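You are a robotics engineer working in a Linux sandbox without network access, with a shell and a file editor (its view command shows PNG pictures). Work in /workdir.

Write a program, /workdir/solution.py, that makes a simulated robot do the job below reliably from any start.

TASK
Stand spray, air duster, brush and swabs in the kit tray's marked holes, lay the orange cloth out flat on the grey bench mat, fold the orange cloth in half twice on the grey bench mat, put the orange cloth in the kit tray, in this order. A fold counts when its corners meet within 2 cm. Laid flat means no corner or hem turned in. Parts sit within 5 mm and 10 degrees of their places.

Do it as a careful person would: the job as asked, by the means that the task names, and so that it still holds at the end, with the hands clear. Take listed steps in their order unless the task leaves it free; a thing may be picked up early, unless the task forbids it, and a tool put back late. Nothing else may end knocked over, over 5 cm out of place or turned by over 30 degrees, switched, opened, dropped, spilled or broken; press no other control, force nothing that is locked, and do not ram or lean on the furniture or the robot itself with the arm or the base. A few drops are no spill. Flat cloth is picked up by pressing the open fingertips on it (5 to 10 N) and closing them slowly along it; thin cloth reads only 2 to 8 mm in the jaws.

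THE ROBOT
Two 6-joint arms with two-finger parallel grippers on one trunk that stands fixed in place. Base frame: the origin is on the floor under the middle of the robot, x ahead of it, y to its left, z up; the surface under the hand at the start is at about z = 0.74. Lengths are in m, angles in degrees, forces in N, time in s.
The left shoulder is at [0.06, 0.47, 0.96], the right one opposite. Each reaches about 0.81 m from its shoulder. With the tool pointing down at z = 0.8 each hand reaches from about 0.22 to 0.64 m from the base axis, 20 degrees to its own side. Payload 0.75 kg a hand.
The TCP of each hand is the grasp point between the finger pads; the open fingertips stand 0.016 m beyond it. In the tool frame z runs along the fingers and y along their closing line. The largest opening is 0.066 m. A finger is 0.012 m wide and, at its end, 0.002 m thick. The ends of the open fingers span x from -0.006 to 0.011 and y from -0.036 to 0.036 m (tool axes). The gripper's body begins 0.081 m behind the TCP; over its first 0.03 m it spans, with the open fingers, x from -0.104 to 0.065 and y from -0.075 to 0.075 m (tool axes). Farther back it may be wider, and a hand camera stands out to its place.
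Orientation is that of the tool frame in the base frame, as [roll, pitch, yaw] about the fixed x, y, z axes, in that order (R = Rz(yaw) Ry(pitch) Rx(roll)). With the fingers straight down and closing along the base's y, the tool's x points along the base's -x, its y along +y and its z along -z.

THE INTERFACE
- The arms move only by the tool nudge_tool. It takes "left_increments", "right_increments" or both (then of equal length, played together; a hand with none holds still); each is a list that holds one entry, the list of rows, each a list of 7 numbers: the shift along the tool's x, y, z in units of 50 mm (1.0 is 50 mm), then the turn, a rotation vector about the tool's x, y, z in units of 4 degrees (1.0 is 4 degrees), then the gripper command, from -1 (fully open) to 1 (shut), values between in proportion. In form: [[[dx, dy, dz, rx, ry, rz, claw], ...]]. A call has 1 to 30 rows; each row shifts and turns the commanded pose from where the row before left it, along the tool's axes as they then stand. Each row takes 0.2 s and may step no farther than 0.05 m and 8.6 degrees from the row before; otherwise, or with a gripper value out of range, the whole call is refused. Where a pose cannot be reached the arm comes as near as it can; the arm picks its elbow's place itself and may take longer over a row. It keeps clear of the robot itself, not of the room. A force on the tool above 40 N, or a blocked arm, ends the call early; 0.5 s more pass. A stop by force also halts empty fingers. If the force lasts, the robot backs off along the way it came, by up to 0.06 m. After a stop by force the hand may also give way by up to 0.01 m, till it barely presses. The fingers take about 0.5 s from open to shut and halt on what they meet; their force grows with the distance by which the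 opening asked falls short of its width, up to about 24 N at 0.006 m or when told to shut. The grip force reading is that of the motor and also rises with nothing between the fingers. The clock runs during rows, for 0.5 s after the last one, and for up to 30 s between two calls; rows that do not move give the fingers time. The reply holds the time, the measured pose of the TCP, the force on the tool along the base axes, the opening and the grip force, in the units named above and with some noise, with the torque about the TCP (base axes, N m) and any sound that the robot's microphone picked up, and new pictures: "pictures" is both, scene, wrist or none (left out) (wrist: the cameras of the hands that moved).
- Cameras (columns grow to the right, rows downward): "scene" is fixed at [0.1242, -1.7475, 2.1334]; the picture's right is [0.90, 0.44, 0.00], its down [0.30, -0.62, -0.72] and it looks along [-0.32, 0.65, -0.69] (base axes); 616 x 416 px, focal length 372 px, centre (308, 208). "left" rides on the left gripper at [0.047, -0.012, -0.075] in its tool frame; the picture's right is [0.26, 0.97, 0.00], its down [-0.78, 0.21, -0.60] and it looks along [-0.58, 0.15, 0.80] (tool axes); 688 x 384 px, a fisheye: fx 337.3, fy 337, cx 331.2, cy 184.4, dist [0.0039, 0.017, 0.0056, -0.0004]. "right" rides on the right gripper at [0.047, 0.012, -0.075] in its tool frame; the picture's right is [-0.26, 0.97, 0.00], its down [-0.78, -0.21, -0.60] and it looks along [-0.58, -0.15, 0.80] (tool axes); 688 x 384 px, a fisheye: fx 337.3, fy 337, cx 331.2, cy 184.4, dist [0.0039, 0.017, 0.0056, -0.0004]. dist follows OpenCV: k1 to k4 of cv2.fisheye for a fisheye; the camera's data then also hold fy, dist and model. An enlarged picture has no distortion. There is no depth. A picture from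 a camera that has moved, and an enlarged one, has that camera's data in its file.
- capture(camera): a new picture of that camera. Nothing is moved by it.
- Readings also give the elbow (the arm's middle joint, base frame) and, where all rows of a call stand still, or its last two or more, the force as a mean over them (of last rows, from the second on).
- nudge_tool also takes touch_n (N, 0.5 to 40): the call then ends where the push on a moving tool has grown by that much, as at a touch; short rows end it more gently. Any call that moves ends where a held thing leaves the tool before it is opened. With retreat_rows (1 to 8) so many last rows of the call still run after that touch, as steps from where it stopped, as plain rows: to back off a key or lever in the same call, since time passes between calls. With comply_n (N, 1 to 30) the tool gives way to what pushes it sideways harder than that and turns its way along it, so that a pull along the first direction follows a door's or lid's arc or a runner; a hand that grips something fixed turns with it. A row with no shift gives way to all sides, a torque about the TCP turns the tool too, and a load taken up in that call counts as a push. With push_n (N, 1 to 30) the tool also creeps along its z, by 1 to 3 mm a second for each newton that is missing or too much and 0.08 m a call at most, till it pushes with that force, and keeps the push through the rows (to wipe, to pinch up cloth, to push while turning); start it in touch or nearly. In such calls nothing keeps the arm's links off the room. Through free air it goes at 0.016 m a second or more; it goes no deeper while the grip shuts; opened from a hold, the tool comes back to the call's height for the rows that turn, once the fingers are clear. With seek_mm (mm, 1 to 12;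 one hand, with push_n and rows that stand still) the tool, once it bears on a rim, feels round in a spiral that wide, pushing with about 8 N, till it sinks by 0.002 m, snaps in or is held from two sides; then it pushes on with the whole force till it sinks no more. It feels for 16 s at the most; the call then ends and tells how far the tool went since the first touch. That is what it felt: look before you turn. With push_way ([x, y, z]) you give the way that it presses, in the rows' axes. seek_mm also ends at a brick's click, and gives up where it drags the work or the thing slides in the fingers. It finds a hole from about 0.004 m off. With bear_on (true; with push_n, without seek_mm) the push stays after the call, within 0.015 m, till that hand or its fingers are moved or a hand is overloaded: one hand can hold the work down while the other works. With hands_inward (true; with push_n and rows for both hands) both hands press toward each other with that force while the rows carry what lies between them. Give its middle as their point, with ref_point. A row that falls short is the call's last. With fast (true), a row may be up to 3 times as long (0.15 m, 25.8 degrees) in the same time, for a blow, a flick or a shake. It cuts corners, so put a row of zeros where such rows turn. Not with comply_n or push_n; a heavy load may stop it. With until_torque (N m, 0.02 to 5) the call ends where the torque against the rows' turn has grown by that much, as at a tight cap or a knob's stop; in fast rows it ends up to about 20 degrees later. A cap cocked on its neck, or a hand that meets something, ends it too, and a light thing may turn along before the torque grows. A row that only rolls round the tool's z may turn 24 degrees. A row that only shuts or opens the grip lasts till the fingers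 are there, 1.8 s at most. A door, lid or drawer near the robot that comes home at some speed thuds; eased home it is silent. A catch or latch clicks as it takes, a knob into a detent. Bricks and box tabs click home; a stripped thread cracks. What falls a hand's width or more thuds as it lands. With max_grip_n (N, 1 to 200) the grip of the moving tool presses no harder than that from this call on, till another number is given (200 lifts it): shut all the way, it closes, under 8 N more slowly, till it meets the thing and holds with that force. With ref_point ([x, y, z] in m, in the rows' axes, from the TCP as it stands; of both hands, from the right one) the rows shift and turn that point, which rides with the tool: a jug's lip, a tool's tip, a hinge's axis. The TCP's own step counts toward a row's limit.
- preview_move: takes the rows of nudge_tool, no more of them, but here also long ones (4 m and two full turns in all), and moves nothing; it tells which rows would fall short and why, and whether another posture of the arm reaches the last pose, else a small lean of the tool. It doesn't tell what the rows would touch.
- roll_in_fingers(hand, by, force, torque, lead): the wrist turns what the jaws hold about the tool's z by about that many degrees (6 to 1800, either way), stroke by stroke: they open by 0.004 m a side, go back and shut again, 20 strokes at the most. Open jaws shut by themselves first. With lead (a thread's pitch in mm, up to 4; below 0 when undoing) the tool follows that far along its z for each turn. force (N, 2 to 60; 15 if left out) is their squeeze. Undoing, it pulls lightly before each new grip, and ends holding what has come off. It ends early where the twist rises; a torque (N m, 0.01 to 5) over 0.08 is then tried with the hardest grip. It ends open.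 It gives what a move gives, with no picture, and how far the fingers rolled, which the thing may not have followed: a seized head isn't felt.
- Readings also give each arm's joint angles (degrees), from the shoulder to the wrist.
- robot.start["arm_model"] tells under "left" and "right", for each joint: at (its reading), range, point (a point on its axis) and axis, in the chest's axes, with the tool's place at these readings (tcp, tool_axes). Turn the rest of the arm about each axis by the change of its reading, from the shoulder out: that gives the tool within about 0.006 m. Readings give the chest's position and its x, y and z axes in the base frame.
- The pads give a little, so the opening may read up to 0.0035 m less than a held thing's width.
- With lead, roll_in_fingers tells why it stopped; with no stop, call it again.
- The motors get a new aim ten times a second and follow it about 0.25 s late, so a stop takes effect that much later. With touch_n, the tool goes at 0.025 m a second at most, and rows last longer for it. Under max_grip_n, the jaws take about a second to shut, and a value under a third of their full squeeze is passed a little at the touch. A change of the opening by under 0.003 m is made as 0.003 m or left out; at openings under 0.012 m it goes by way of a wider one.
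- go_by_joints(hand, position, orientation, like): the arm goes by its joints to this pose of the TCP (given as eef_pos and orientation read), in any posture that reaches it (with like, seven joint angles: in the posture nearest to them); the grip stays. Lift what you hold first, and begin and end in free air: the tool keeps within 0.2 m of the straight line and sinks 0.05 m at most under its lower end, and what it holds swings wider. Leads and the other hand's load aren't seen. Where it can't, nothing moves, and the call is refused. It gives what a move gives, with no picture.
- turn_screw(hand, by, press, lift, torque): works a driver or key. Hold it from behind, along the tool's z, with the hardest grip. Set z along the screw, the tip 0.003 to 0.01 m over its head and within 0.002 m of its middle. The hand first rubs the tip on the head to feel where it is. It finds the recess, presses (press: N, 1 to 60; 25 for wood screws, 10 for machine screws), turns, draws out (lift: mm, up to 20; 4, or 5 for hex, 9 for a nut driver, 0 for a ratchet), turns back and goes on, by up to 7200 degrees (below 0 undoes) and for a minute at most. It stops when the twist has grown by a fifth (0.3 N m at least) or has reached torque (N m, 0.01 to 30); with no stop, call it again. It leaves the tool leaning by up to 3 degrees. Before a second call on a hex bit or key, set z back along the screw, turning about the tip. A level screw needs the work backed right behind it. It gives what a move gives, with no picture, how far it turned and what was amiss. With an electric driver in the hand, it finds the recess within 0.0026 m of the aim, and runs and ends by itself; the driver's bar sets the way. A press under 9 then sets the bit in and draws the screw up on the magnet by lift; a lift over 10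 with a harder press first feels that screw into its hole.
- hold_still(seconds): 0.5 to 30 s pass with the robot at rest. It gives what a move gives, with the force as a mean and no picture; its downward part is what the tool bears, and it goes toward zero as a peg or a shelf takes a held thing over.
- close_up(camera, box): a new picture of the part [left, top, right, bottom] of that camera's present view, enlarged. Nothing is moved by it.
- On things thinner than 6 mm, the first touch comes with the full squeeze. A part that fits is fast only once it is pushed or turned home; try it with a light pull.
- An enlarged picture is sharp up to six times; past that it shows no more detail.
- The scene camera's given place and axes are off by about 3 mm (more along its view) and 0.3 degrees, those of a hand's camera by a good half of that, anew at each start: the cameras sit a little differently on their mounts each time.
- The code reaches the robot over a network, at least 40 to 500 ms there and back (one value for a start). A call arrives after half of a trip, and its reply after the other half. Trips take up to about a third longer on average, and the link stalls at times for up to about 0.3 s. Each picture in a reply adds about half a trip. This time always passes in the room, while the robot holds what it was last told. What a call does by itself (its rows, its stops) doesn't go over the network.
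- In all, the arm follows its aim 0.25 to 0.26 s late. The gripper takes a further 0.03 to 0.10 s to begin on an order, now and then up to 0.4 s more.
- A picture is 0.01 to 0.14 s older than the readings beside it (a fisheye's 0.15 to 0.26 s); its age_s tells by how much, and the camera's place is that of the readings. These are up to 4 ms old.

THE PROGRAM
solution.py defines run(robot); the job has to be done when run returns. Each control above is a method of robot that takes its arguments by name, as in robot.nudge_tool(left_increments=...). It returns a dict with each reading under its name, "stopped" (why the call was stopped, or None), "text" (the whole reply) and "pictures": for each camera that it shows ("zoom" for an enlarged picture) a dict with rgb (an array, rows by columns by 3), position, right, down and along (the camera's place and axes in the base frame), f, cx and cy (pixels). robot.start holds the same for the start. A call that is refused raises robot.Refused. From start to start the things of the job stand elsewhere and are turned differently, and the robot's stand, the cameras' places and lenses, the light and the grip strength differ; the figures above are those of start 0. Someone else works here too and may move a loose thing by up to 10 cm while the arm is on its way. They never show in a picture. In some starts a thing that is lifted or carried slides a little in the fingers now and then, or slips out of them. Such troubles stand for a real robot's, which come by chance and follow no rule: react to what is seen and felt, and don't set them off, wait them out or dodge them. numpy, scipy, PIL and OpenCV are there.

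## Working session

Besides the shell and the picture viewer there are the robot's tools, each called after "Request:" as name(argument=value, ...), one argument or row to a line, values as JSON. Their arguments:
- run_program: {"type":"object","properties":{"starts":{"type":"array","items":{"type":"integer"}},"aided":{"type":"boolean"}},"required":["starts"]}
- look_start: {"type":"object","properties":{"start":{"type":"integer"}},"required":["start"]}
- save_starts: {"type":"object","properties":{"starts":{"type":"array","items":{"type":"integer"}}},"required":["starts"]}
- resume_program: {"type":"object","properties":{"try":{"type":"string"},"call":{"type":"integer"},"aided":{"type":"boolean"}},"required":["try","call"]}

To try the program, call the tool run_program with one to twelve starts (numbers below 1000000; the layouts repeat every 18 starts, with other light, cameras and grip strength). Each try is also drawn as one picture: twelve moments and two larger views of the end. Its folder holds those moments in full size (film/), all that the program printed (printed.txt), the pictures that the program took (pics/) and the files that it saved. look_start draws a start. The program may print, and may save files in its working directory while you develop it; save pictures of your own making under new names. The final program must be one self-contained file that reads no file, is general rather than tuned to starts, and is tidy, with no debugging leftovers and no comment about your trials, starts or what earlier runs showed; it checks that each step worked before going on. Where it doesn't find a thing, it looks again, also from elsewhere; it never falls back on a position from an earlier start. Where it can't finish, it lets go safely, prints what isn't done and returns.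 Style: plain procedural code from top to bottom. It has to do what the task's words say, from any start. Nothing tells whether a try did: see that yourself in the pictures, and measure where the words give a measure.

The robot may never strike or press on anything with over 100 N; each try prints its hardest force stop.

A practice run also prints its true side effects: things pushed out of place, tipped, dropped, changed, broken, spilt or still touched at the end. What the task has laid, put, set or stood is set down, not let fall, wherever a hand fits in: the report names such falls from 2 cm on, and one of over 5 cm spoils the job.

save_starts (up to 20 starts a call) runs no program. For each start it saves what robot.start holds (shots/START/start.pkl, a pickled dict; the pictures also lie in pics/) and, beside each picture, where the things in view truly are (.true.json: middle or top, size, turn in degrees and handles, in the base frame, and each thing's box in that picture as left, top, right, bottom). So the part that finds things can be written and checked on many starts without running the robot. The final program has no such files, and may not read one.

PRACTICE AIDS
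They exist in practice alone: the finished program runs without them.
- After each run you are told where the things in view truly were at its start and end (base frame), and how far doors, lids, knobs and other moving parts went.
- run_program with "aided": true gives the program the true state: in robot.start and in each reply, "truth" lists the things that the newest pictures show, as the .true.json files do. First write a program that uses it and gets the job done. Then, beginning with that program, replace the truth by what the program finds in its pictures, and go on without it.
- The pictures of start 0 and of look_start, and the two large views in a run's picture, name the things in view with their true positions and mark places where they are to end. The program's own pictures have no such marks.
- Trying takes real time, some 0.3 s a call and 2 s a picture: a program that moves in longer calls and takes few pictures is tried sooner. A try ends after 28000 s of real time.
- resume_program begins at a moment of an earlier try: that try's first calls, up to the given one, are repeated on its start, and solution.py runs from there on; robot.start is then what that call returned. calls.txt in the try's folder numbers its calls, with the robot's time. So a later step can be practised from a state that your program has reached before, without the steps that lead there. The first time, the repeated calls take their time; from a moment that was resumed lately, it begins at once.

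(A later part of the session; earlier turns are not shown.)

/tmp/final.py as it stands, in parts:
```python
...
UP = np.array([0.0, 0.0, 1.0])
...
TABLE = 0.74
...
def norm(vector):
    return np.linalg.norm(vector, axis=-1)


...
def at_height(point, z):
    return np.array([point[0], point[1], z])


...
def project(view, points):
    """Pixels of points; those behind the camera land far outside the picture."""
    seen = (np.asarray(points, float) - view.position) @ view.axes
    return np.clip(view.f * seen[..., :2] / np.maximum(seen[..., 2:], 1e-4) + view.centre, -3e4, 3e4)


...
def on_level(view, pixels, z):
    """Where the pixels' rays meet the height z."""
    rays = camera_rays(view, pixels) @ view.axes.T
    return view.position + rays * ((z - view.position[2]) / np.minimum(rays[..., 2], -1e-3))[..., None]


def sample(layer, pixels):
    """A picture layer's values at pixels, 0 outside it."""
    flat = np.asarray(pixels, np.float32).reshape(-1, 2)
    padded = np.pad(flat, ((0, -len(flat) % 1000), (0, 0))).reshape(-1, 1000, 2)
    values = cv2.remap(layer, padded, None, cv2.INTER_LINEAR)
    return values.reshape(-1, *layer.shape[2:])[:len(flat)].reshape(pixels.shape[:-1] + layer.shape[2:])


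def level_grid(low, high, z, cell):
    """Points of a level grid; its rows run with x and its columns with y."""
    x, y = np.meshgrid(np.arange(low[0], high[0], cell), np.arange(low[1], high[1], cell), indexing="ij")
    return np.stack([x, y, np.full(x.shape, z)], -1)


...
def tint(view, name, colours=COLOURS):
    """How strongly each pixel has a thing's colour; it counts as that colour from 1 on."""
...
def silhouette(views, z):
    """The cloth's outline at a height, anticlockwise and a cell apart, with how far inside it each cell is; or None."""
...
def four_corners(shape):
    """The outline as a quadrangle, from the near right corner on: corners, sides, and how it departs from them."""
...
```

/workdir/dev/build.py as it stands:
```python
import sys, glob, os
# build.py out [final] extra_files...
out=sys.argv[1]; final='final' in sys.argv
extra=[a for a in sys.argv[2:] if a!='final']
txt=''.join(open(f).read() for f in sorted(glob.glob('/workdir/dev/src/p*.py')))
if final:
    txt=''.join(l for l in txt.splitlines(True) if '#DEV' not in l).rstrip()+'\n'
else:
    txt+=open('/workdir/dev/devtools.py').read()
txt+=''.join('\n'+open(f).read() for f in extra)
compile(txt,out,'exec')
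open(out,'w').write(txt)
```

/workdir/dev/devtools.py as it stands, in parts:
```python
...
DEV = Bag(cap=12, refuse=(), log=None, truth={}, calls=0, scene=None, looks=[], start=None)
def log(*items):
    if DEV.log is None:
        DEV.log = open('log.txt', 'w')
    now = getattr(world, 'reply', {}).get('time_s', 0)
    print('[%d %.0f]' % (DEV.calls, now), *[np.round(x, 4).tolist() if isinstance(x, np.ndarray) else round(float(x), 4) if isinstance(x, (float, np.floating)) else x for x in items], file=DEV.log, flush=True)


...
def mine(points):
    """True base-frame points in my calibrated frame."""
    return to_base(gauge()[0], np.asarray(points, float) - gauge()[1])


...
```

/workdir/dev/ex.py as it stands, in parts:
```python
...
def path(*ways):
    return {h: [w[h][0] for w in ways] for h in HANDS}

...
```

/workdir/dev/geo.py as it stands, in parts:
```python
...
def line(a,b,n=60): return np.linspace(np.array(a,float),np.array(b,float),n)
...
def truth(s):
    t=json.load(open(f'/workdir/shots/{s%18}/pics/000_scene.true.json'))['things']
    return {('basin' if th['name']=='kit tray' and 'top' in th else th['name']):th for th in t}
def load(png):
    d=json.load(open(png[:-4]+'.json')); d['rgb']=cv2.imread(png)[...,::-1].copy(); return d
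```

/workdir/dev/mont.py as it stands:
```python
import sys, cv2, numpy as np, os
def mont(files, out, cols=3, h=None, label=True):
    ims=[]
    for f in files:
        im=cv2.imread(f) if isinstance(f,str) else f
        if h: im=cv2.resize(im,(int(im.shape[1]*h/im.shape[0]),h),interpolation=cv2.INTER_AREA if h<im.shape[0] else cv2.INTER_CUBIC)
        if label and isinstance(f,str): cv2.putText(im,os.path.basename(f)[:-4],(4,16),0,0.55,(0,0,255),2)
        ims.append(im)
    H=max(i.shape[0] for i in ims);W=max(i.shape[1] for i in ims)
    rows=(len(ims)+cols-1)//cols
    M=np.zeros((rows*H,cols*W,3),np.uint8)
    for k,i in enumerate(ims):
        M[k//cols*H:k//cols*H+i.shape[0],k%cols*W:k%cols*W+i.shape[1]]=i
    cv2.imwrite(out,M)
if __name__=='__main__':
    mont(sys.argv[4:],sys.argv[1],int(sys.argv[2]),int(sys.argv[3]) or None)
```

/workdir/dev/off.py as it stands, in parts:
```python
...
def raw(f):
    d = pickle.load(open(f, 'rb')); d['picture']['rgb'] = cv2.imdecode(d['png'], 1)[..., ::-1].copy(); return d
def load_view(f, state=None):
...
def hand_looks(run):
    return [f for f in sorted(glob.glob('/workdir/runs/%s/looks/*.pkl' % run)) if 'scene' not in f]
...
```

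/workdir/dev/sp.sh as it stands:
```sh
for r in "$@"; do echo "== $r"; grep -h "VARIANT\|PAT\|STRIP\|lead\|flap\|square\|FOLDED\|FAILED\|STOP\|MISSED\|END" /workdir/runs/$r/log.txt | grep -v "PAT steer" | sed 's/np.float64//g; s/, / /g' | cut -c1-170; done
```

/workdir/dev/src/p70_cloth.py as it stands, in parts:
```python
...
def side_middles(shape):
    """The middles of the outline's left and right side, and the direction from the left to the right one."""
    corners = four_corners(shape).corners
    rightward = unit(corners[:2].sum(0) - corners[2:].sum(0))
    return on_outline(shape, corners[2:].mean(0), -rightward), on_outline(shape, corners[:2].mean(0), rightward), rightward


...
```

```bash
cd /workdir; cat dev/tags.py; python3 dev/tags.py 4 480 layers3 "129_start11" "129_start12" 129_start9 129_start13 129_start5; for r in 129_start11 129_start12 129_start9 129_start13; do echo == $r; awk '/LED/{f=1} /FOLDED2/{f=0} f' runs/$r/log.txt | grep "PAT\|scooped\|STOP\|ends" | sed 's/np.float64//g; s/, / /g; s/K \[[0-9 -]*\]//' | cut -c1-150 | head -24; done
```

```text
import sys,glob,pickle,cv2,numpy as np
# tags.py cols size tag[,tag] run... : scene zooms with these tags -> pics/m.png
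cols,size,tags=int(sys.argv[1]),int(sys.argv[2]),sys.argv[3].split(',')
ims=[]
for pat in sys.argv[4:]:
  for run in sorted(glob.glob('/workdir/runs/'+pat)):
    for f in sorted(glob.glob(run+'/looks/*.pkl')):
        d=pickle.load(open(f,'rb'))
        if d['tag'] in tags:
            im=cv2.imdecode(d['png'],1); im=cv2.resize(im,(size,int(size*0.68)),interpolation=cv2.INTER_AREA)
            cv2.putText(im,run.split('/')[-1]+' '+f.split('/')[-1][:6]+' '+d['tag'],(3,14),0,0.45,(0,255,255),1); ims.append(im)
while len(ims)%cols: ims.append(np.zeros_like(ims[0]))
cv2.imwrite('/workdir/pics/m.png',np.vstack([np.hstack(ims[i:i+cols]) for i in range(0,len(ims),cols)]))
== 129_start11
[470 701] PAT press 9.0  x [-1 -2 6 -4] y [-152 -163 152 163] z [6 11 9 3] SPREAD 326 0.51 0.76 tips [[359 380 762] [318 -302 1019]]
[471 703] PAT press 2.7  x [-1 -2 6 -4] y [-152 -163 152 163] z [6 11 9 3] SPREAD 326 0.51 0.76 tips [[364 377 762] [318 -302 1020]]
[472 705] PAT press 12.0  x [-1 -2 6 -4] y [-152 -163 152 163] z [6 11 9 3] SPREAD 326 0.51 0.758 tips [[373 358 762] [318 -302 1020]]
[473 708] PAT press 10.1  x [-1 -2 7 -4] y [-152 -163 152 163] z [6 11 9 3] SPREAD 326 0.51 0.756 tips [[392 348 761] [318 -302 1020]]
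[474 710] PAT press 9.7  x [-1 -2 6 -4] y [-152 -163 152 163] z [6 11 10 3] SPREAD 326 0.5 0.761 tips [[398 346 752] [318 -302 1020]]
[475 712] PAT press 9.3  x [-1 -2 7 -4] y [-152 -163 151 163] z [6 11 11 3] SPREAD 326 0.5 0.768 tips [[401 343 744] [318 -302 1020]]
[476 718] scooped 0.0062 [1.9019 -36.4824 3.3367]
[477 720] PAT steer  x [-1 -2 7 -4] y [-151 -162 150 164] z [6 11 11 3] SPREAD 326 0.49 0.775 tips [[402 342 752] [318 -302 1020]]
[478 720] ends [0.4005 0.3791 0.74] [0.3955 0.0549 0.7505]
[478 720] PAT scooped  x [0 -1 6 -4] y [-152 -163 151 163] z [6 11 11 3] SPREAD 326 0.5 0.774 tips [[401 342 751] [318 -302 1020]]
[480 722] PAT steer  x [2 1 0 -2] y [-150 -161 151 161] z [6 11 34 24] SPREAD 322 0.48 0.807 tips [[402 332 780] [318 -302 1020]]
[483 726] PAT steer  x [3 2 9 -14] y [-131 -142 121 153] z [6 11 94 67] SPREAD 295 0.42 0.846 tips [[401 294 814] [317 -302 1020]]
[486 729] PAT steer  x [-6 -7 5 8] y [-76 -87 81 82] z [6 11 122 102] SPREAD 170 0.33 0.873 tips [[401 219 839] [317 -302 1020]]
[488 731] PAT steer  x [-5 -6 5 7] y [-45 -56 49 53] z [6 11 96 77] SPREAD 109 0.3 0.848 tips [[400 167 814] [317 -302 1020]]
[490 733] PAT steer  x [-3 -4 2 5] y [-14 -25 17 23] z [6 11 67 51] SPREAD 48 0.28 0.821 tips [[398 118 785] [317 -302 1020]]
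[491 734] PAT steer  x [0 -1 -2 3] y [1 -10 -1 11] z [6 11 44 31] SPREAD 21 0.26 0.8 tips [[397 95 764] [317 -302 1020]]
[493 736] PAT opened  x [0 -2 -2 4] y [3 -8 -5 11] z [6 11 36 25] SPREAD 19 0.26 0.796 tips [[397 95 764] [317 -302 1020]]
[494 738] PAT off  x [-1 -1 -1 3] y [5 -6 -10 12] z [4 9 16 21] SPREAD 22 0.28 0.772 tips [[390 56 804] [317 -302 1021]]
[496 742] PAT steer  x [-1 -1 -1 3] y [5 -6 -10 12] z [4 9 16 21] SPREAD 22 0.28 0.772 tips [[355 121 764] [317 -302 1021]]
[500 746] PAT steer  x [-1 -1 -1 3] y [5 -6 -10 12] z [4 9 16 21] SPREAD 22 0.28 0.77 tips [[355 56 770] [317 -302 1021]]
[503 751] SEEN cover 0.28 mid [399 136] sides [159 167 157 148] diag [224 221] bends [64 80 61 70] dent 0 bulge 10 turn -1 
[503 751] PAT mat  x [-1 -1 -1 3] y [5 -6 -10 12] z [4 9 16 21] SPREAD 22 0.28 0.771 tips [[366 223 973] [377 27 972]]
== 129_start12
[285 415] PAT press 5.4  x [0 1 1 -2] y [-157 -159 159 158] z [3 10 8 3] SPREAD 318 0.51 0.764 tips [[352 212 763] [318 -301 1024]]
[286 418] PAT press 7.2  x [0 1 1 -2] y [-157 -159 159 158] z [3 10 8 3] SPREAD 318 0.51 0.764 tips [[357 210 763] [318 -301 1024]]
[287 420] PAT press 10.8  x [0 1 1 -2] y [-157 -159 159 158] z [3 10 8 3] SPREAD 318 0.51 0.764 tips [[359 208 763] [317 -301 1024]]
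[288 420] STOP stopped in row 3 (left hand): the force on the tool passed its limit at 45 N (the readings are from after the stop); the commanded pose
[288 421] PAT press 1.8  x [0 1 1 -2] y [-157 -159 159 158] z [3 10 8 3] SPREAD 318 0.51 0.764 tips [[359 209 762] [318 -301 1024]]
[289 424] PAT press 0.1  x [0 1 1 -2] y [-157 -159 159 158] z [3 10 9 3] SPREAD 318 0.5 0.763 tips [[390 181 761] [318 -301 1024]]
[290 427] PAT press 12.9  x [0 1 1 -2] y [-157 -159 159 158] z [3 10 9 3] SPREAD 318 0.5 0.763 tips [[395 180 748] [318 -301 1024]]
[291 429] scooped 0.0045 [1.592 -34.0831 6.7822]
[292 430] PAT steer  x [0 1 1 -3] y [-157 -159 158 157] z [3 10 8 3] SPREAD 316 0.49 0.772 tips [[395 180 750] [317 -301 1023]]
[293 431] ends [0.3946 0.2134 0.74] [0.3934 -0.1094 0.7488]
[293 431] PAT scooped  x [0 1 1 -3] y [-157 -159 158 157] z [3 10 8 3] SPREAD 316 0.5 0.77 tips [[395 180 749] [317 -301 1023]]
[295 433] PAT steer  x [3 4 -3 -4] y [-156 -158 157 158] z [3 10 25 11] SPREAD 316 0.48 0.802 tips [[396 167 779] [317 -301 1023]]
[298 437] PAT steer  x [13 14 -9 -17] y [-146 -148 145 148] z [3 10 67 41] SPREAD 297 0.43 0.844 tips [[398 130 816] [317 -301 1023]]
[301 440] PAT steer  x [0 1 1 -3] y [-96 -98 96 98] z [3 10 102 65] SPREAD 196 0.33 0.864 tips [[395 57 834] [317 -302 1023]]
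[303 442] PAT steer  x [-1 0 -2 4] y [-51 -53 30 73] z [3 10 90 60] SPREAD 126 0.3 0.843 tips [[394 3 813] [317 -302 1023]]
[305 445] PAT steer  x [0 1 -4 3] y [-20 -22 11 30] z [3 10 64 43] SPREAD 52 0.28 0.813 tips [[393 -46 785] [317 -302 1023]]
[306 446] PAT steer  x [-1 0 -3 4] y [-13 -15 2 25] z [3 10 48 34] SPREAD 40 0.28 0.795 tips [[396 -65 765] [317 -302 1023]]
[308 448] PAT opened  x [-3 -1 -1 4] y [-11 -13 -3 26] z [3 10 38 29] SPREAD 38 0.28 0.789 tips [[396 -68 763] [317 -302 1024]]
[309 451] PAT off  x [-5 -2 3 4] y [1 -12 -9 21] z [3 5 15 27] SPREAD 33 0.28 0.773 tips [[389 -106 786] [317 -302 1024]]
[312 458] PAT steer  x [-5 -2 3 4] y [1 -12 -9 21] z [3 5 15 27] SPREAD 33 0.28 0.773 tips [[353 -49 769] [317 -302 1024]]
[316 463] PAT steer  x [-5 -3 2 5] y [1 -12 -9 21] z [3 5 15 27] SPREAD 33 0.28 0.769 tips [[354 -108 770] [317 -302 1024]]
[319 468] SEEN cover 0.28 mid [399 -34] sides [162 169 153 149] diag [226 221] bends [70 71 64 59] dent 0 bulge 11 turn 0 
[319 468] PAT mat  x [-5 -3 2 5] y [1 -12 -9 21] z [3 5 15 27] SPREAD 33 0.28 0.77 tips [[375 68 966] [370 -130 984]]
== 129_start9
[315 431] PAT press 4.3  x [-3 1 5 -3] y [-153 -162 153 162] z [3 5 7 3] SPREAD 325 0.51 0.757 tips [[352 272 764] [319 -300 1015]]
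[316 433] PAT press 8.7  x [-3 1 5 -3] y [-153 -162 153 162] z [3 5 7 3] SPREAD 325 0.51 0.757 tips [[357 267 764] [319 -300 1015]]
[317 435] PAT press 9.5  x [-3 1 5 -3] y [-153 -163 153 163] z [3 5 7 3] SPREAD 326 0.5 0.757 tips [[368 249 764] [319 -300 1015]]
[318 437] PAT press 9.2  x [-4 0 6 -2] y [-152 -162 152 162] z [3 5 7 3] SPREAD 324 0.5 0.757 tips [[384 242 763] [319 -300 1015]]
[319 440] PAT press 11.3  x [-4 0 5 -1] y [-152 -162 153 160] z [3 5 7 3] SPREAD 321 0.5 0.759 tips [[391 239 755] [319 -300 1015]]
[320 442] PAT press 6.0  x [-3 1 4 -2] y [-152 -161 153 160] z [3 5 7 3] SPREAD 322 0.5 0.765 tips [[392 238 746] [319 -300 1015]]
[321 446] scooped 0.0049 [0.2963 -35.0805 5.3549]
[322 447] PAT steer  x [-3 1 3 -1] y [-151 -161 152 161] z [3 5 8 3] SPREAD 322 0.49 0.773 tips [[394 237 751] [319 -300 1016]]
[323 448] ends [0.3934 0.2721 0.74] [0.3922 -0.0501 0.751]
[323 448] PAT scooped  x [-3 1 3 -1] y [-152 -161 153 160] z [3 5 8 3] SPREAD 322 0.49 0.772 tips [[394 237 751] [319 -300 1016]]
[325 450] PAT steer  x [4 8 -6 -6] y [-151 -161 151 161] z [3 5 23 14] SPREAD 323 0.47 0.801 tips [[390 228 777] [319 -300 1016]]
[328 452] PAT steer  x [-4 0 10 -6] y [-126 -135 108 153] z [3 5 94 67] SPREAD 289 0.42 0.842 tips [[397 190 813] [319 -300 1016]]
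[331 456] PAT steer  x [-9 -5 4 9] y [-75 -85 71 90] z [3 5 116 98] SPREAD 175 0.33 0.867 tips [[396 115 835] [319 -300 1016]]
[333 458] PAT steer  x [-7 -3 2 9] y [-46 -56 41 61] z [3 5 94 77] SPREAD 117 0.29 0.844 tips [[394 63 814] [319 -300 1016]]
[335 460] PAT steer  x [-6 -2 1 8] y [-17 -27 15 28] z [3 5 62 50] SPREAD 55 0.28 0.816 tips [[393 14 784] [319 -300 1016]]
[336 461] PAT steer  x [-6 -2 -1 8] y [-3 -13 0 17] z [3 5 39 32] SPREAD 31 0.27 0.8 tips [[395 -9 766] [319 -300 1016]]
[338 462] PAT opened  x [-6 -2 0 9] y [-2 -12 -3 17] z [3 5 31 28] SPREAD 31 0.27 0.795 tips [[394 -9 766] [319 -300 1016]]
[339 464] PAT off  x [-7 -3 1 9] y [-1 -12 -5 17] z [3 6 16 25] SPREAD 31 0.27 0.773 tips [[389 -46 788] [319 -300 1016]]
[341 469] PAT steer  x [-7 -3 1 9] y [-1 -12 -5 17] z [3 6 16 25] SPREAD 31 0.27 0.773 tips [[350 13 765] [319 -300 1016]]
[344 472] PAT steer  x [-7 -3 1 9] y [-1 -12 -5 17] z [3 6 16 25] SPREAD 31 0.27 0.77 tips [[353 -50 770] [319 -300 1016]]
[347 477] SEEN cover 0.28 mid [396 35] sides [159 161 159 153] diag [228 218] bends [86 53 62 67] dent 1 bulge 13 turn 3 
[347 477] PAT mat  x [-7 -3 1 9] y [-1 -12 -5 17] z [3 6 16 25] SPREAD 31 0.27 0.77 tips [[370 123 968] [374 -71 975]]
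[516 764] PAT press 6.9  x [-4 0 6 -2] y [-153 -163 151 165] z [3 5 17 3] SPREAD 328 0.52 0.767 tips [[358 275 764] [319 -299 1017]]
[517 766] PAT press 6.7  x [-4 0 6 -2] y [-153 -163 151 165] z [3 5 17 3] SPREAD 328 0.52 0.767 tips [[362 272 764] [319 -299 1017]]
== 129_start13
[377 499] PAT press 5.7  x [-2 -3 7 -1] y [-153 -164 154 162] z [3 7 8 3] SPREAD 326 0.52 0.768 tips [[355 271 764] [319 -303 1017]]
[378 501] PAT press 1.5  x [-2 -3 7 -1] y [-153 -164 154 162] z [3 7 8 3] SPREAD 326 0.52 0.768 tips [[356 260 765] [319 -303 1017]]
[379 503] PAT press 1.9  x [-2 -3 7 -1] y [-153 -164 154 162] z [3 7 8 3] SPREAD 326 0.52 0.768 tips [[373 251 764] [319 -303 1017]]
[380 505] PAT press 6.1  x [-2 -3 7 -1] y [-153 -164 154 162] z [3 7 8 3] SPREAD 326 0.52 0.768 tips [[388 243 762] [319 -303 1017]]
[381 508] PAT press 9.3  x [-2 -3 7 -1] y [-153 -164 154 162] z [3 7 8 3] SPREAD 326 0.51 0.768 tips [[393 240 754] [319 -303 1017]]
[382 510] PAT press 8.9  x [-2 -3 6 -1] y [-153 -164 154 162] z [3 7 9 3] SPREAD 326 0.51 0.768 tips [[393 235 747] [319 -303 1017]]
[383 511] scooped 0.0047 [-1.7083 -35.7437 4.8298]
[384 512] PAT steer  x [-2 -3 6 -2] y [-153 -164 154 163] z [3 7 13 3] SPREAD 327 0.5 0.777 tips [[397 234 754] [319 -303 1017]]
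[385 513] ends [0.396 0.2709 0.74] [0.3928 -0.0538 0.7521]
[385 513] PAT scooped  x [-1 -3 6 -2] y [-153 -164 154 162] z [3 7 14 3] SPREAD 326 0.5 0.775 tips [[395 234 752] [319 -303 1017]]
[387 515] PAT steer  x [4 3 8 -14] y [-151 -162 151 161] z [3 7 35 12] SPREAD 323 0.48 0.804 tips [[396 224 779] [319 -303 1017]]
[390 518] PAT steer  x [8 7 10 -25] y [-136 -147 135 149] z [3 7 84 58] SPREAD 298 0.42 0.844 tips [[398 186 815] [319 -303 1017]]
[393 521] PAT steer  x [1 0 12 -14] y [-88 -99 72 114] z [3 7 118 85] SPREAD 212 0.32 0.864 tips [[394 112 833] [318 -304 1017]]
[395 523] PAT steer  x [-1 -2 11 -9] y [-60 -71 47 84] z [3 7 98 75] SPREAD 155 0.29 0.846 tips [[396 56 816] [318 -304 1017]]
[397 525] PAT steer  x [0 -1 1 0] y [-21 -32 9 43] z [3 6 66 63] SPREAD 75 0.26 0.814 tips [[390 9 784] [318 -304 1017]]
[398 526] PAT steer  x [-2 -3 4 1] y [-4 -15 2 16] z [3 7 39 46] SPREAD 31 0.27 0.793 tips [[396 -13 763] [318 -304 1017]]
[400 533] PAT opened  x [-2 -3 5 0] y [0 -11 1 10] z [3 7 29 35] SPREAD 21 0.27 0.788 tips [[396 -14 762] [318 -304 1017]]
[401 535] PAT off  x [-2 -3 6 0] y [4 -7 -1 5] z [3 7 18 28] SPREAD 12 0.27 0.772 tips [[389 -53 794] [318 -304 1017]]
[403 540] PAT steer  x [-2 -3 6 0] y [4 -7 -1 5] z [3 7 18 28] SPREAD 12 0.27 0.772 tips [[351 11 765] [318 -304 1017]]
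[406 543] PAT steer  x [-2 -3 6 0] y [4 -7 -1 5] z [3 7 18 28] SPREAD 12 0.27 0.771 tips [[353 -53 770] [318 -304 1018]]
[409 547] SEEN cover 0.27 mid [395 29] sides [163 155 156 148] diag [221 219] bends [73 70 63 72] dent 1 bulge 7 turn -0 
[409 547] PAT mat  x [-2 -3 6 0] y [4 -7 -1 5] z [3 7 18 28] SPREAD 12 0.27 0.772 tips [[371 119 969] [374 -75 974]]
```

View /workdir/pics/m.png

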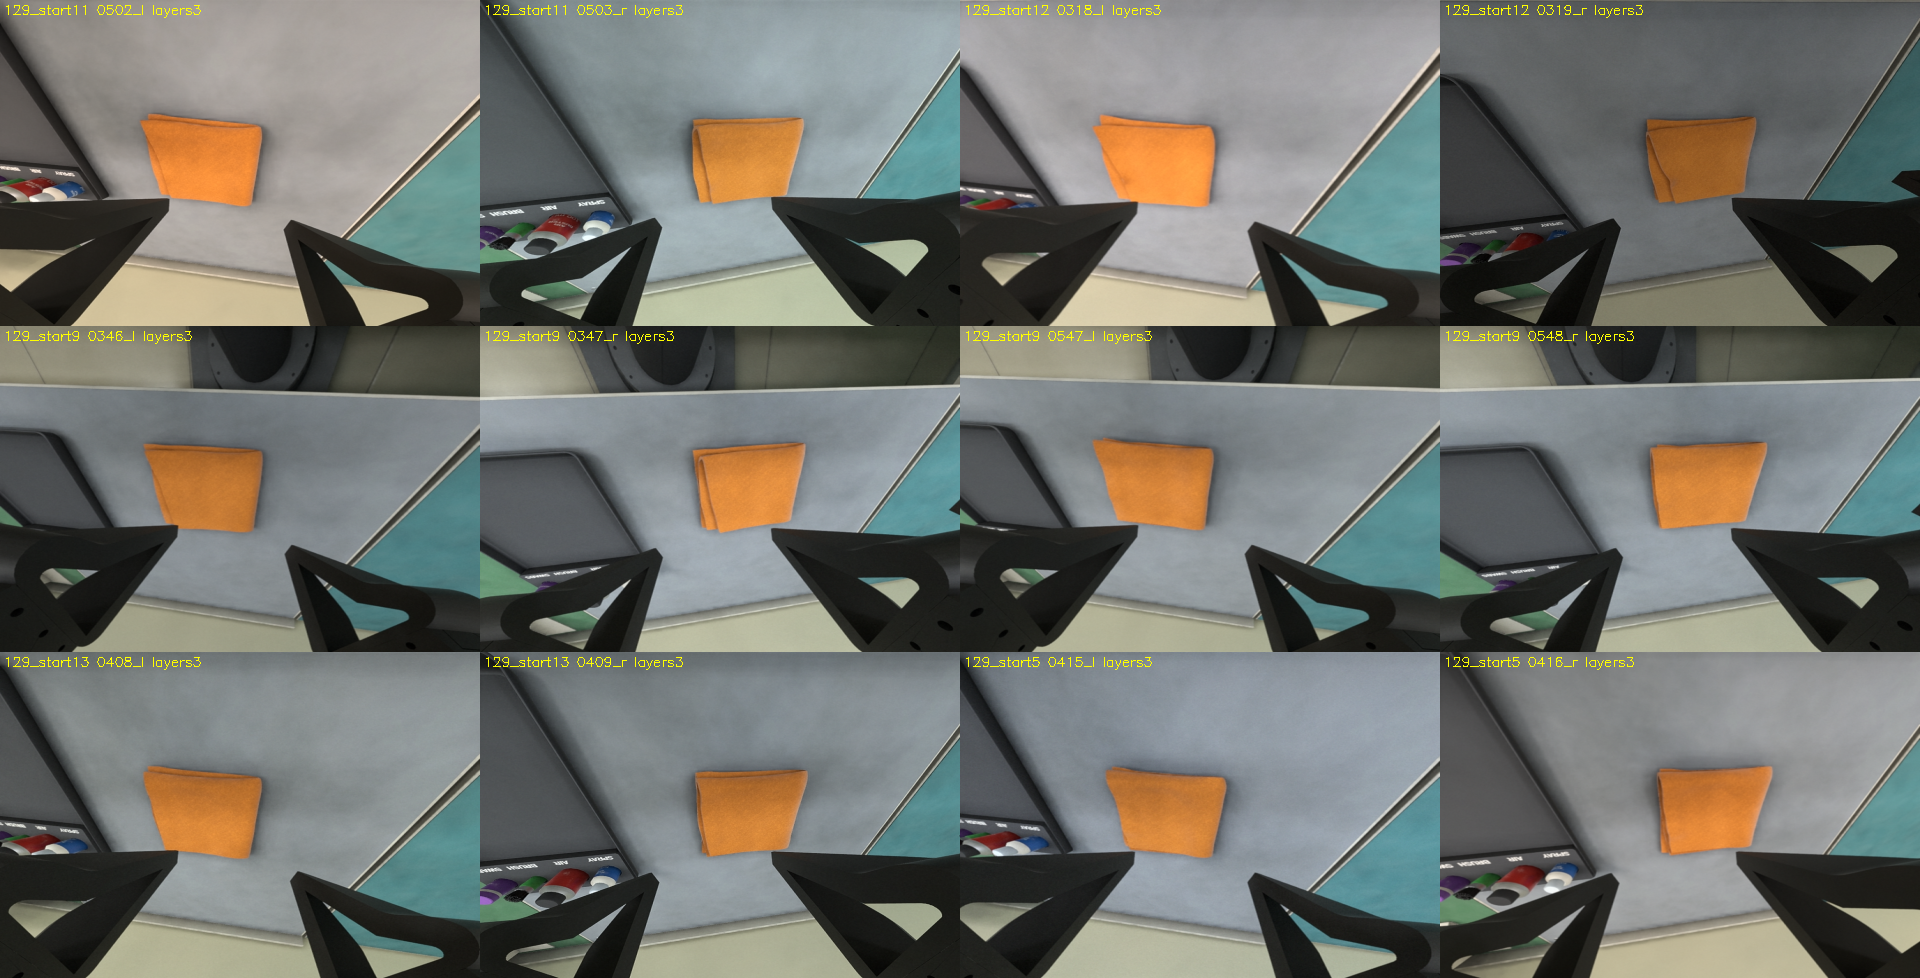

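```bash
cd /workdir; cat dev/off.py; cat dev/t_sq.py; awk '/FOLDED2 True/{f=1} f' runs/129_start15/log.txt | grep "PAT\|scooped\|STOP\|ends" | sed 's/np.float64//g; s/, / /g; s/tips \[\[[0-9 -]*\]/tip/' | cut -c1-150 | head -34
```

```text
import os, sys, glob, pickle
os.system('cd /workdir && python3 dev/build.py dev/lib.py')
sys.path.insert(0, '/workdir/dev')
from lib import *
import lib
from mont import mont
DEV.offline = True
def raw(f):
    d = pickle.load(open(f, 'rb')); d['picture']['rgb'] = cv2.imdecode(d['png'], 1)[..., ::-1].copy(); return d
def load_view(f, state=None):
    d = raw(f)
    st = d['state']
    if state is not None: st = dict(st, error=state[0], mat=state[1], tray=state[2])
    if st.get('cast') is None: st.pop('cast', 0)
    for k, v in st.items(): setattr(world, k, v)
    world.reply = d['reply']; DEV.truth = d['truth']
    v = make_view(d['camera'], d['picture']); v.name = os.path.basename(f)[:-4]; v.raw = d['picture']['rgb']; v.tag = d['tag']
    return v
def hand_looks(run):
    return [f for f in sorted(glob.glob('/workdir/runs/%s/looks/*.pkl' % run)) if 'scene' not in f]
def survey_views(run):
    st = pickle.load(open('/workdir/runs/%s/cal.pkl' % run, 'rb'))
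    V = [load_view(f, st) for f in hand_looks(run)[:14]]
    world.cast = {hand: np.median([mat_colour(view) for view in V if view.hand == hand], 0) for hand in HANDS}
    return V
def bgr(v): return np.ascontiguousarray(v.raw[..., ::-1])
def dots(im, v, P, col=(0, 0, 255), r=1):
    for u in project(v, np.asarray(P).reshape(-1, 3)):
        if abs(u).max() < 5000: cv2.circle(im, (int(round(u[0] * 16)), int(round(u[1] * 16))), int(r * 16), col, -1, cv2.LINE_AA, 4)
TRUE = {'spray': 'screen spray bottle', 'air duster': 'air duster can', 'brush': 'keyboard brush', 'swabs': 'swab tube'}
from off import *
import sys
for run in sorted(sum([glob.glob('/workdir/runs/'+p) for p in sys.argv[1:]],[])):
    run=os.path.basename(run); F=hand_looks(run); T=[pickle.load(open(f,'rb'))['tag'] for f in F]
    idx=[i for i in range(len(F)-1) if T[i]=='layers3' and T[i+1]=='layers3' and 'left' in F[i]]
    for i in idx:
        j=max([k for k in range(i) if T[k]=='layers2' and 'left' in F[k]],default=None)
        if j is None: continue
        if hasattr(DEV,'gauge'): del DEV.gauge
        strip=silhouette([load_view(F[j]),load_view(F[j+1])],TABLE+.008); c1=mine(DEV.truth['orange cloth']['own_corners'])*1000
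        o=np.argsort(c1[:,1]); r,l=o[:2],o[2:]; r=r[np.argsort(c1[r,2])]; l=l[np.argsort(c1[l,2])]; order=[r[0],r[1],l[1],l[0]]
        sq=silhouette([load_view(F[i]),load_view(F[i+1])],TABLE+.012); c=(mine(DEV.truth['orange cloth']['own_corners'])*1000)[order]
        a,b=four_corners(strip).corners*1000,four_corners(sq).corners*1000
        right=unit(a[:2].sum(0)-a[2:].sum(0)); fwd=np.cross(UP,right)
        mid=a.mean(0); O=sq.outline*1000; u=(O-mid)@right; w=(O-mid)@fwd; So=strip.outline*1000; su=(So-mid)@right; sw=(So-mid)@fwd
        far=w>30; near=w<-30
        d=c-c[0]
        print(run,'true right',(d@right).round().astype(int)[1:],'fwd',(d@fwd).round().astype(int)[1:],'SPREAD %d'%norm(c[:,None,:2]-c[:,:2]).max(),
          '| K shift %.0f %.0f'%((b[1]-a[1])@right,(b[1]-a[1])@fwd),'N shift %.0f %.0f'%((b[0]-a[0])@right,(b[0]-a[0])@fwd),
          'ext far %.0f near %.0f'%(u[far].max()-su[sw>30].max(),u[near].max()-su[sw<-30].max()),'fold far %.0f near %.0f'%(u[far].min(),u[near].min()), 'fwd ext %.0f near ext %.0f'%(w[u>100].max()-sw[su>100].max(), w[u>100].min()-sw[su>100].min()))
[706 1288] PAT press 9.1 K [468 68 752] x [-5 1 3 0] y [3 -7 -4 7] z [3 9 14 21] SPREAD 14 0.25 0.772 tip [354 77 764]]
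[707 1290] PAT press 6.4 K [468 68 752] x [-5 1 3 0] y [3 -7 -4 7] z [3 9 14 21] SPREAD 14 0.25 0.772 tip [359 86 766]]
[708 1293] PAT press 3.5 K [468 68 752] x [-5 1 3 0] y [3 -7 -4 7] z [3 9 14 22] SPREAD 14 0.25 0.771 tip [367 95 767]]
[709 1295] PAT press 3.0 K [469 69 752] x [-5 1 4 0] y [3 -7 -4 7] z [3 9 14 21] SPREAD 14 0.25 0.773 tip [385 105 767]]
[710 1297] PAT press 5.6 K [475 73 752] x [-4 2 3 -1] y [3 -7 -4 7] z [3 9 14 21] SPREAD 14 0.25 0.773 tip [405 111 763]]
[711 1300] PAT press 4.8 K [475 75 752] x [-3 2 2 -1] y [4 -6 -4 7] z [3 9 14 22] SPREAD 13 0.25 0.777 tip [417 114 755]]
[712 1302] PAT press 5.3 K [474 75 756] x [-4 2 2 0] y [3 -7 -5 8] z [4 12 18 28] SPREAD 15 0.25 0.782 tip [421 115 747]]
[713 1304] scooped 0.0101 [4.814 52.3047 8.2]
[714 1305] PAT steer K [475 79 763] x [-5 2 2 1] y [0 -7 -4 12] z [8 20 28 35] SPREAD 19 0.24 0.785 tip [421 115 749]]
[715 1306] PAT scooped K [475 78 762] x [-6 2 2 1] y [0 -7 -5 11] z [8 20 27 34] SPREAD 18 0.24 0.784 tip [422 115 749]]
[717 1308] PAT steer K [471 69 779] x [-5 2 1 1] y [-3 -8 -4 16] z [21 38 46 52] SPREAD 24 0.23 0.8 tip [415 98 757]]
[723 1315] PAT steer K [431 -77 845] x [-9 -2 5 7] y [-7 -12 -2 21] z [85 99 114 122] SPREAD 33 0.19 0.863 tip [387 -35 822]]
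[727 1320] PAT steer K [424 -159 854] x [-8 0 6 3] y [-8 -12 -1 21] z [94 107 123 131] SPREAD 33 0.19 0.871 tip [372 -125 831]]
[730 1323] PAT steer K [430 -219 845] x [-8 1 5 2] y [-9 -12 0 20] z [86 99 115 120] SPREAD 32 0.19 0.862 tip [375 -191 822]]
[732 1325] PAT steer K [432 -242 818] x [-6 2 5 0] y [-8 -10 0 19] z [59 74 88 93] SPREAD 29 0.21 0.836 tip [377 -215 795]]
[734 1328] PAT steer K [434 -243 788] x [-9 2 5 1] y [-8 -11 -1 19] z [27 44 58 63] SPREAD 30 0.22 0.806 tip [380 -216 765]]
[736 1330] PAT opened K [429 -261 768] x [-13 2 6 6] y [-3 -6 -3 12] z [18 22 34 39] SPREAD 25 0.24 0.802 tip [381 -214 765]]
[738 1333] PAT steer K [433 -260 767] x [-13 -1 7 6] y [-2 -7 -3 12] z [13 18 36 42] SPREAD 23 0.25 0.794 tip [397 -236 769]]
[741 1336] PAT steer K [432 -262 763] x [-15 0 8 8] y [-3 -6 -4 12] z [11 15 30 36] SPREAD 27 0.25 0.789 tip [423 -266 795]]
[741 1336] PAT off K [432 -262 763] x [-15 0 8 8] y [-3 -6 -4 12] z [11 15 30 36] SPREAD 27 0.25 0.789 tip [423 -266 795]]
[744 1339] SEEN cover 0.26 mid [366 -193] sides [155 154 160 149] diag [217 221] bends [66 67 62 59] dent 5 bulge 10 turn 6 
[744 1339] PAT end K [432 -262 763] x [-15 0 8 8] y [-3 -6 -4 12] z [11 15 30 36] SPREAD 27 0.25 0.789 tip [323 -234 1028]]
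```

```bash
cd /workdir/dev; cat > t_top_data.py <<'EOF'
from off import *
import sys
# collect (view, silhouette, true corners) for squares on the mat and in the tray
out=[]
for run in sorted(sum([glob.glob('/workdir/runs/'+p) for p in sys.argv[1:]],[])):
    run=os.path.basename(run); F=hand_looks(run); T=[pickle.load(open(f,'rb'))['tag'] for f in F]
    items=[('mat',[F[i],F[i+1]]) for i in range(len(F)-1) if T[i]=='layers3' and T[i+1]=='layers3' and 'left' in F[i]]
    if F and 'right' in F[-1] and 'END' in open('/workdir/runs/%s/log.txt'%run).read(): items.append(('tray',[F[-1]]))
    for kind,fs in items:
        if hasattr(DEV,'gauge'): del DEV.gauge
        try:
            V=[load_view(f) for f in fs]
            c=mine(DEV.truth['orange cloth']['own_corners'])
        except Exception as e:
            print(run,e); continue
        out.append((run,kind,fs,c))
pickle.dump(out,open('top_data.pkl','wb')); print(len(out))
EOF
python3 t_top_data.py "121_*" "126_*" "127_*" "128_*" "129_*"
cat > t_top_show.py <<'EOF'
from off import *
import sys
D=[d for d in pickle.load(open('top_data.pkl','rb')) if d[1]==sys.argv[1]][int(sys.argv[2]):int(sys.argv[3])]
ims=[]
for run,kind,fs,c in D:
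    v=load_view(fs[-1]); K=c.mean(0); top=c[c[:,2].argmax()]
    z=TABLE+(0.022 if kind=='mat' else 0.026)
    g=level_grid(K[:2]-(0.09,0.03),K[:2]+(0.025,0.06),z,0.0004)[::-1,::-1]
    im=sample(v.raw.astype(np.float32),project(v,g)); im=np.clip(im*230/np.percentile(im[...,0],97),0,255).astype(np.uint8)[...,::-1].copy()
    for k,p in enumerate(c[np.argsort(c[:,2])]):
        q=on_level(v,project(v,p),z); u=((g[0,0]-q)[1::-1]/0.0004)
        cv2.circle(im,(int(u[0]),int(u[1])),2,[(255,0,0),(0,255,0),(255,255,0),(255,255,255)][k],-1)
    cv2.putText(im,'%s %d'%(run.replace('start','s'),norm(c[:,None,:2]-c[:,:2]).max()*1000),(3,14),0,0.45,(0,255,255),1); ims.append(im[:287,:225])
print(v.raw.shape, v.f, v.position, K)
while len(ims)%8: ims.append(np.zeros_like(ims[0]))
cv2.imwrite('/workdir/pics/m.png',np.vstack([np.hstack(ims[i:i+8]) for i in range(0,len(ims),8)]))
EOF
python3 t_top_show.py mat 0 32
```

```text
62
(688, 688, 3) 257.7 [ 0.3127 -0.084   1.0693] [ 0.459  -0.0448  0.751 ]
```

View /workdir/pics/m.png

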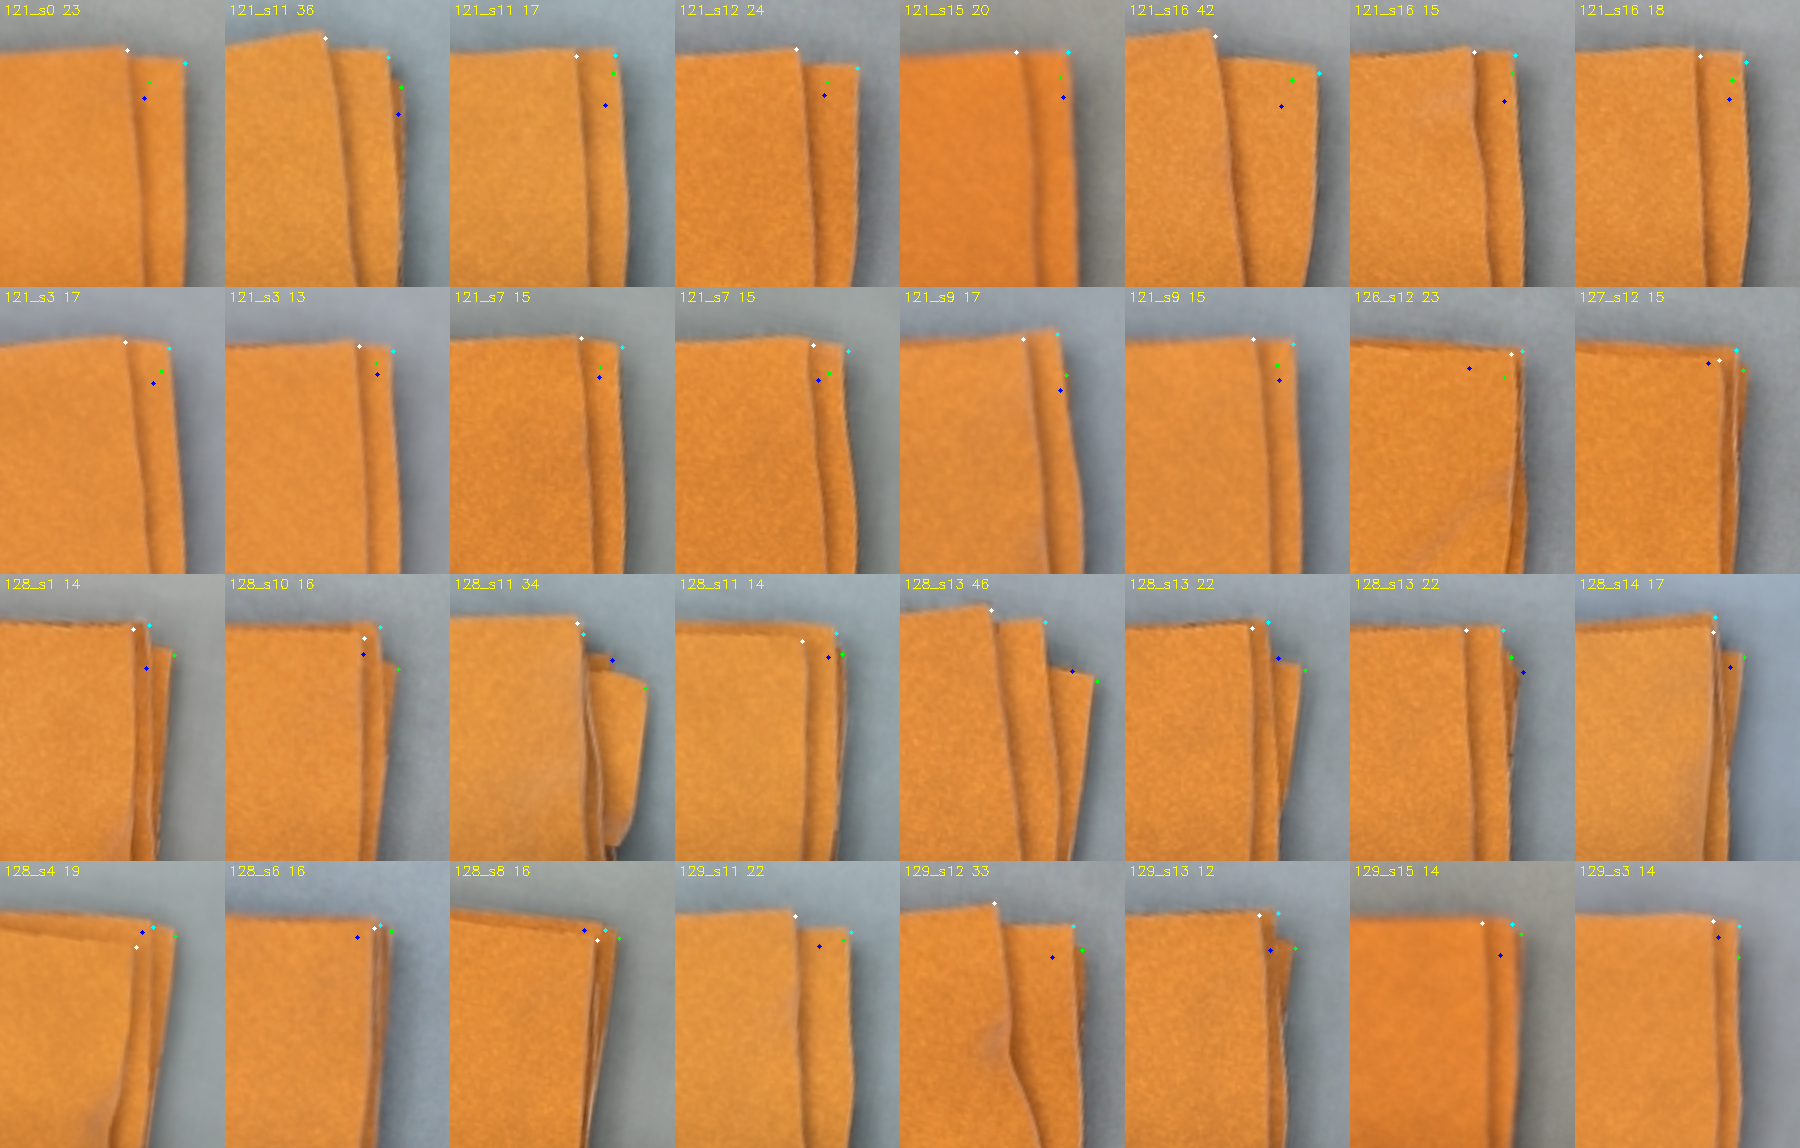

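```bash
cd /workdir/dev; cat > t_top.py <<'EOF'
from off import *
import sys
exec(open('top_fn.py').read())
ims=[]
for run,kind,fs,c in [d for d in pickle.load(open('top_data.pkl','rb')) if d[1]==sys.argv[1]]:
    V=[load_view(f) for f in fs]; v=V[-1]
    shape=silhouette(V,TABLE+(0.012 if kind=='mat' else 0.016))
    corners=four_corners(shape).corners; right=side_middles(shape)[2]
    r=top_step(v,corners[1],right,np.cross(UP,right),TABLE+(0.018 if kind=='mat' else 0.022))
    top=c[c[:,2].argmax()]
    print('%-12s step %5.1f true %5.1f spread %3d  %s'%(run,r*1000,((c@right).max()-top@right)*1000,norm(c[:,None,:2]-c[:,:2]).max()*1000,DEV.info))
    im=DEV.im; im=cv2.resize(np.clip((im-np.percentile(im,60))*600+170,0,255).astype(np.uint8),None,fx=2,fy=4); cv2.putText(im,run.replace('start','s'),(3,14),0,0.45,255,1); ims.append(im)
while len(ims)%6: ims.append(np.zeros_like(ims[0]))
cv2.imwrite('/workdir/pics/m.png',np.vstack([np.hstack(ims[i:i+6]) for i in range(0,len(ims),6)]))
EOF
cat > top_fn.py <<'EOF'
def top_step(view, corner, outward, ahead, z):
    """How far the top layer's edge stops short of the outline at a far corner; it shows as a dark line."""
    across, behind = np.arange(-0.05, 0.015, 0.0005), np.arange(0.006, 0.04, 0.001)
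    lines = []
    for lean in np.arange(-0.3, 0.31, 0.03):
        grid = at_height(corner, z) + (across + lean * behind[:, None])[..., None] * outward - behind[:, None, None] * ahead
        pixels = project(view, grid)
        inside = sample(tint(view, "cloth"), pixels) > 1.5
        light = sample(view.light, pixels)
        drop = -gaussian_filter1d(light, 2, axis=1, order=1) * 2000 * 0.001
        lines.append(np.mean(drop * np.roll(inside, -5, 1), 0))
        if abs(lean) < 0.01:
            DEV.im = light
            rim = np.percentile(across[np.maximum((sample(tint(view, "cloth"), pixels) > 1).sum(1) - 1, 0)][:20], 85)
    strength = np.max(lines, 0)
    peaks = np.flatnonzero((strength == maximum_filter1d(strength, 7)) & (strength > 0.006))
    DEV.info = [(round(1000 * (rim - across[p]), 1), round(1000 * strength[p])) for p in peaks]
    DEV.info = ' '.join('%.1f:%d' % x for x in DEV.info)
    peaks = peaks[strength[peaks] > 0.015]
    return rim - across[peaks[0]] if len(peaks) else 0.0
EOF
python3 t_top.py mat; cp ../pics/m.png ../pics/m1.png; python3 t_top.py tray
```

```text
121_start0   step  24.0 true  22.9 spread  23  24.0:60
121_start11  step  29.0 true  28.4 spread  36  29.0:65 6.5:59
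121_start11  step  20.0 true  15.0 spread  17  20.0:72 -6.5:19
121_start12  step  24.5 true  24.1 spread  24  24.5:83
121_start15  step  22.5 true  20.0 spread  20  22.5:44
121_start16  step  42.5 true  41.3 spread  42  42.5:84 3.0:9 -8.5:10
121_start16  step  18.5 true  16.0 spread  15  18.5:111 -7.5:7
121_start16  step  22.5 true  18.0 spread  18  22.5:90 4.5:8
121_start3   step  20.5 true  17.0 spread  17  20.5:58
121_start3   step  16.0 true  13.0 spread  13  16.0:66
121_start7   step  18.5 true  15.0 spread  15  18.5:72
121_start7   step  17.0 true  13.0 spread  15  17.0:68
121_start9   step  17.0 true  14.6 spread  17  17.0:68 3.0:18
121_start9   step  16.5 true  15.0 spread  15  16.5:57 -9.0:7
126_start12  step   4.0 true   3.8 spread  23  13.0:10 4.0:52
127_start12  step  11.0 true   7.6 spread  15  11.0:69 3.0:28
128_start1   step  16.5 true  14.0 spread  14  16.5:73 9.0:26 0.5:20
128_start10  step  15.0 true  12.1 spread  16  15.0:60
128_start11  step  14.5 true  25.9 spread  34  14.5:49 9.5:44
128_start11  step  17.0 true  14.0 spread  14  17.0:60 5.0:57
128_start13  step  32.2 true  40.6 spread  46  32.2:55 12.2:46
128_start13  step  20.5 true  19.9 spread  22  20.5:66 12.5:33 1.5:12
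128_start13  step  24.0 true  21.1 spread  22  24.0:75 9.5:56
128_start14  step  14.0 true  11.1 spread  17  14.0:64
128_start4   step  17.0 true  12.9 spread  19  17.0:46 11.5:34
128_start6   step   9.0 true   5.8 spread  16  9.0:51
128_start8   step   9.5 true   6.1 spread  16  9.5:95 -1.5:14
129_start11  step  24.0 true  22.2 spread  22  24.0:69 4.0:7
129_start12  step  34.5 true  33.1 spread  33  34.5:75 6.0:63
129_start13  step  13.5 true  12.0 spread  12  13.5:88
129_start15  step  17.0 true  14.0 spread  14  17.0:55 3.5:19 -6.5:7
129_start3   step  12.5 true  10.0 spread  14  12.5:62
129_start5   step  17.5 true  15.9 spread  16  17.5:74 -4.5:8
129_start7   step  18.5 true  15.1 spread  17  18.5:73 5.0:18 1.0:8
129_start9   step  30.0 true  28.9 spread  31  30.0:58 9.0:55
129_start9   step   6.0 true   2.9 spread  17  6.0:56
121_start0   step  26.0 true  24.1 spread  25  26.0:49 3.0:157 -11.0:62
121_start11  step  23.0 true  20.2 spread  31  23.0:53 2.5:138 -9.5:77
121_start12  step  24.5 true  24.8 spread  25  24.5:56 4.0:145 -12.5:80
121_start15  step  21.5 true  21.0 spread  21  21.5:36 14.0:30 3.5:133 -10.5:73
121_start16  step  22.5 true  21.0 spread  20  22.5:73 3.0:158 -10.5:76
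121_start3   step  19.0 true  18.0 spread  18  19.0:42 2.0:102 -4.0:14 -11.5:106
121_start7   step  19.5 true  15.7 spread  28  19.5:52 5.0:128 -9.5:58
121_start9   step  22.5 true  22.0 spread  22  22.5:42 3.0:139 -11.0:80
126_start12  step   4.0 true   5.1 spread  19  4.0:101 -11.0:60
127_start12  step  12.0 true  13.2 spread  18  12.0:51 2.5:130 -11.5:91
128_start1   step  19.5 true  19.8 spread  20  19.5:66 10.5:49 -1.5:184
128_start10  step  16.5 true  16.2 spread  16  27.5:11 16.5:39 9.0:69 2.0:85 -6.0:91
128_start11  step  20.5 true  18.0 spread  18  20.5:71 2.0:197 -10.5:36
128_start13  step  21.5 true  22.0 spread  22  21.5:56 2.5:112 -12.0:108
128_start14  step  18.0 true  17.3 spread  18  18.0:65 9.0:78 0.5:112 -5.5:179
128_start4   step  20.0 true  16.1 spread  19  20.0:44 3.5:118 -7.5:111
128_start6   step   2.5 true   4.5 spread  20  2.5:98 -10.0:46
128_start8   step  17.0 true  18.0 spread  18  17.0:63 2.0:27 -11.5:63
129_start11  step  23.0 true  21.9 spread  22  23.0:58 2.0:144 -11.5:77
129_start12  step  35.0 true  37.8 spread  40  35.0:54 6.0:102 1.0:89 -9.0:77
129_start13  step  15.0 true  15.8 spread  16  15.0:48 7.0:84 0.5:94 -8.5:76
129_start15  step  15.0 true  17.1 spread  27  15.0:29 4.5:49 -11.0:46
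129_start3   step  15.5 true  15.5 spread  18  15.5:36 4.0:106 2.0:107 -10.5:87
129_start5   step  17.5 true  17.0 spread  17  17.5:56 1.0:123
129_start7   step  14.1 true  15.8 spread  18  14.1:54 9.1:82 -0.9:111 -5.9:168
129_start9   step  10.5 true  12.5 spread  15  10.5:36 7.5:34 1.0:46 -1.5:43 -8.5:45
```

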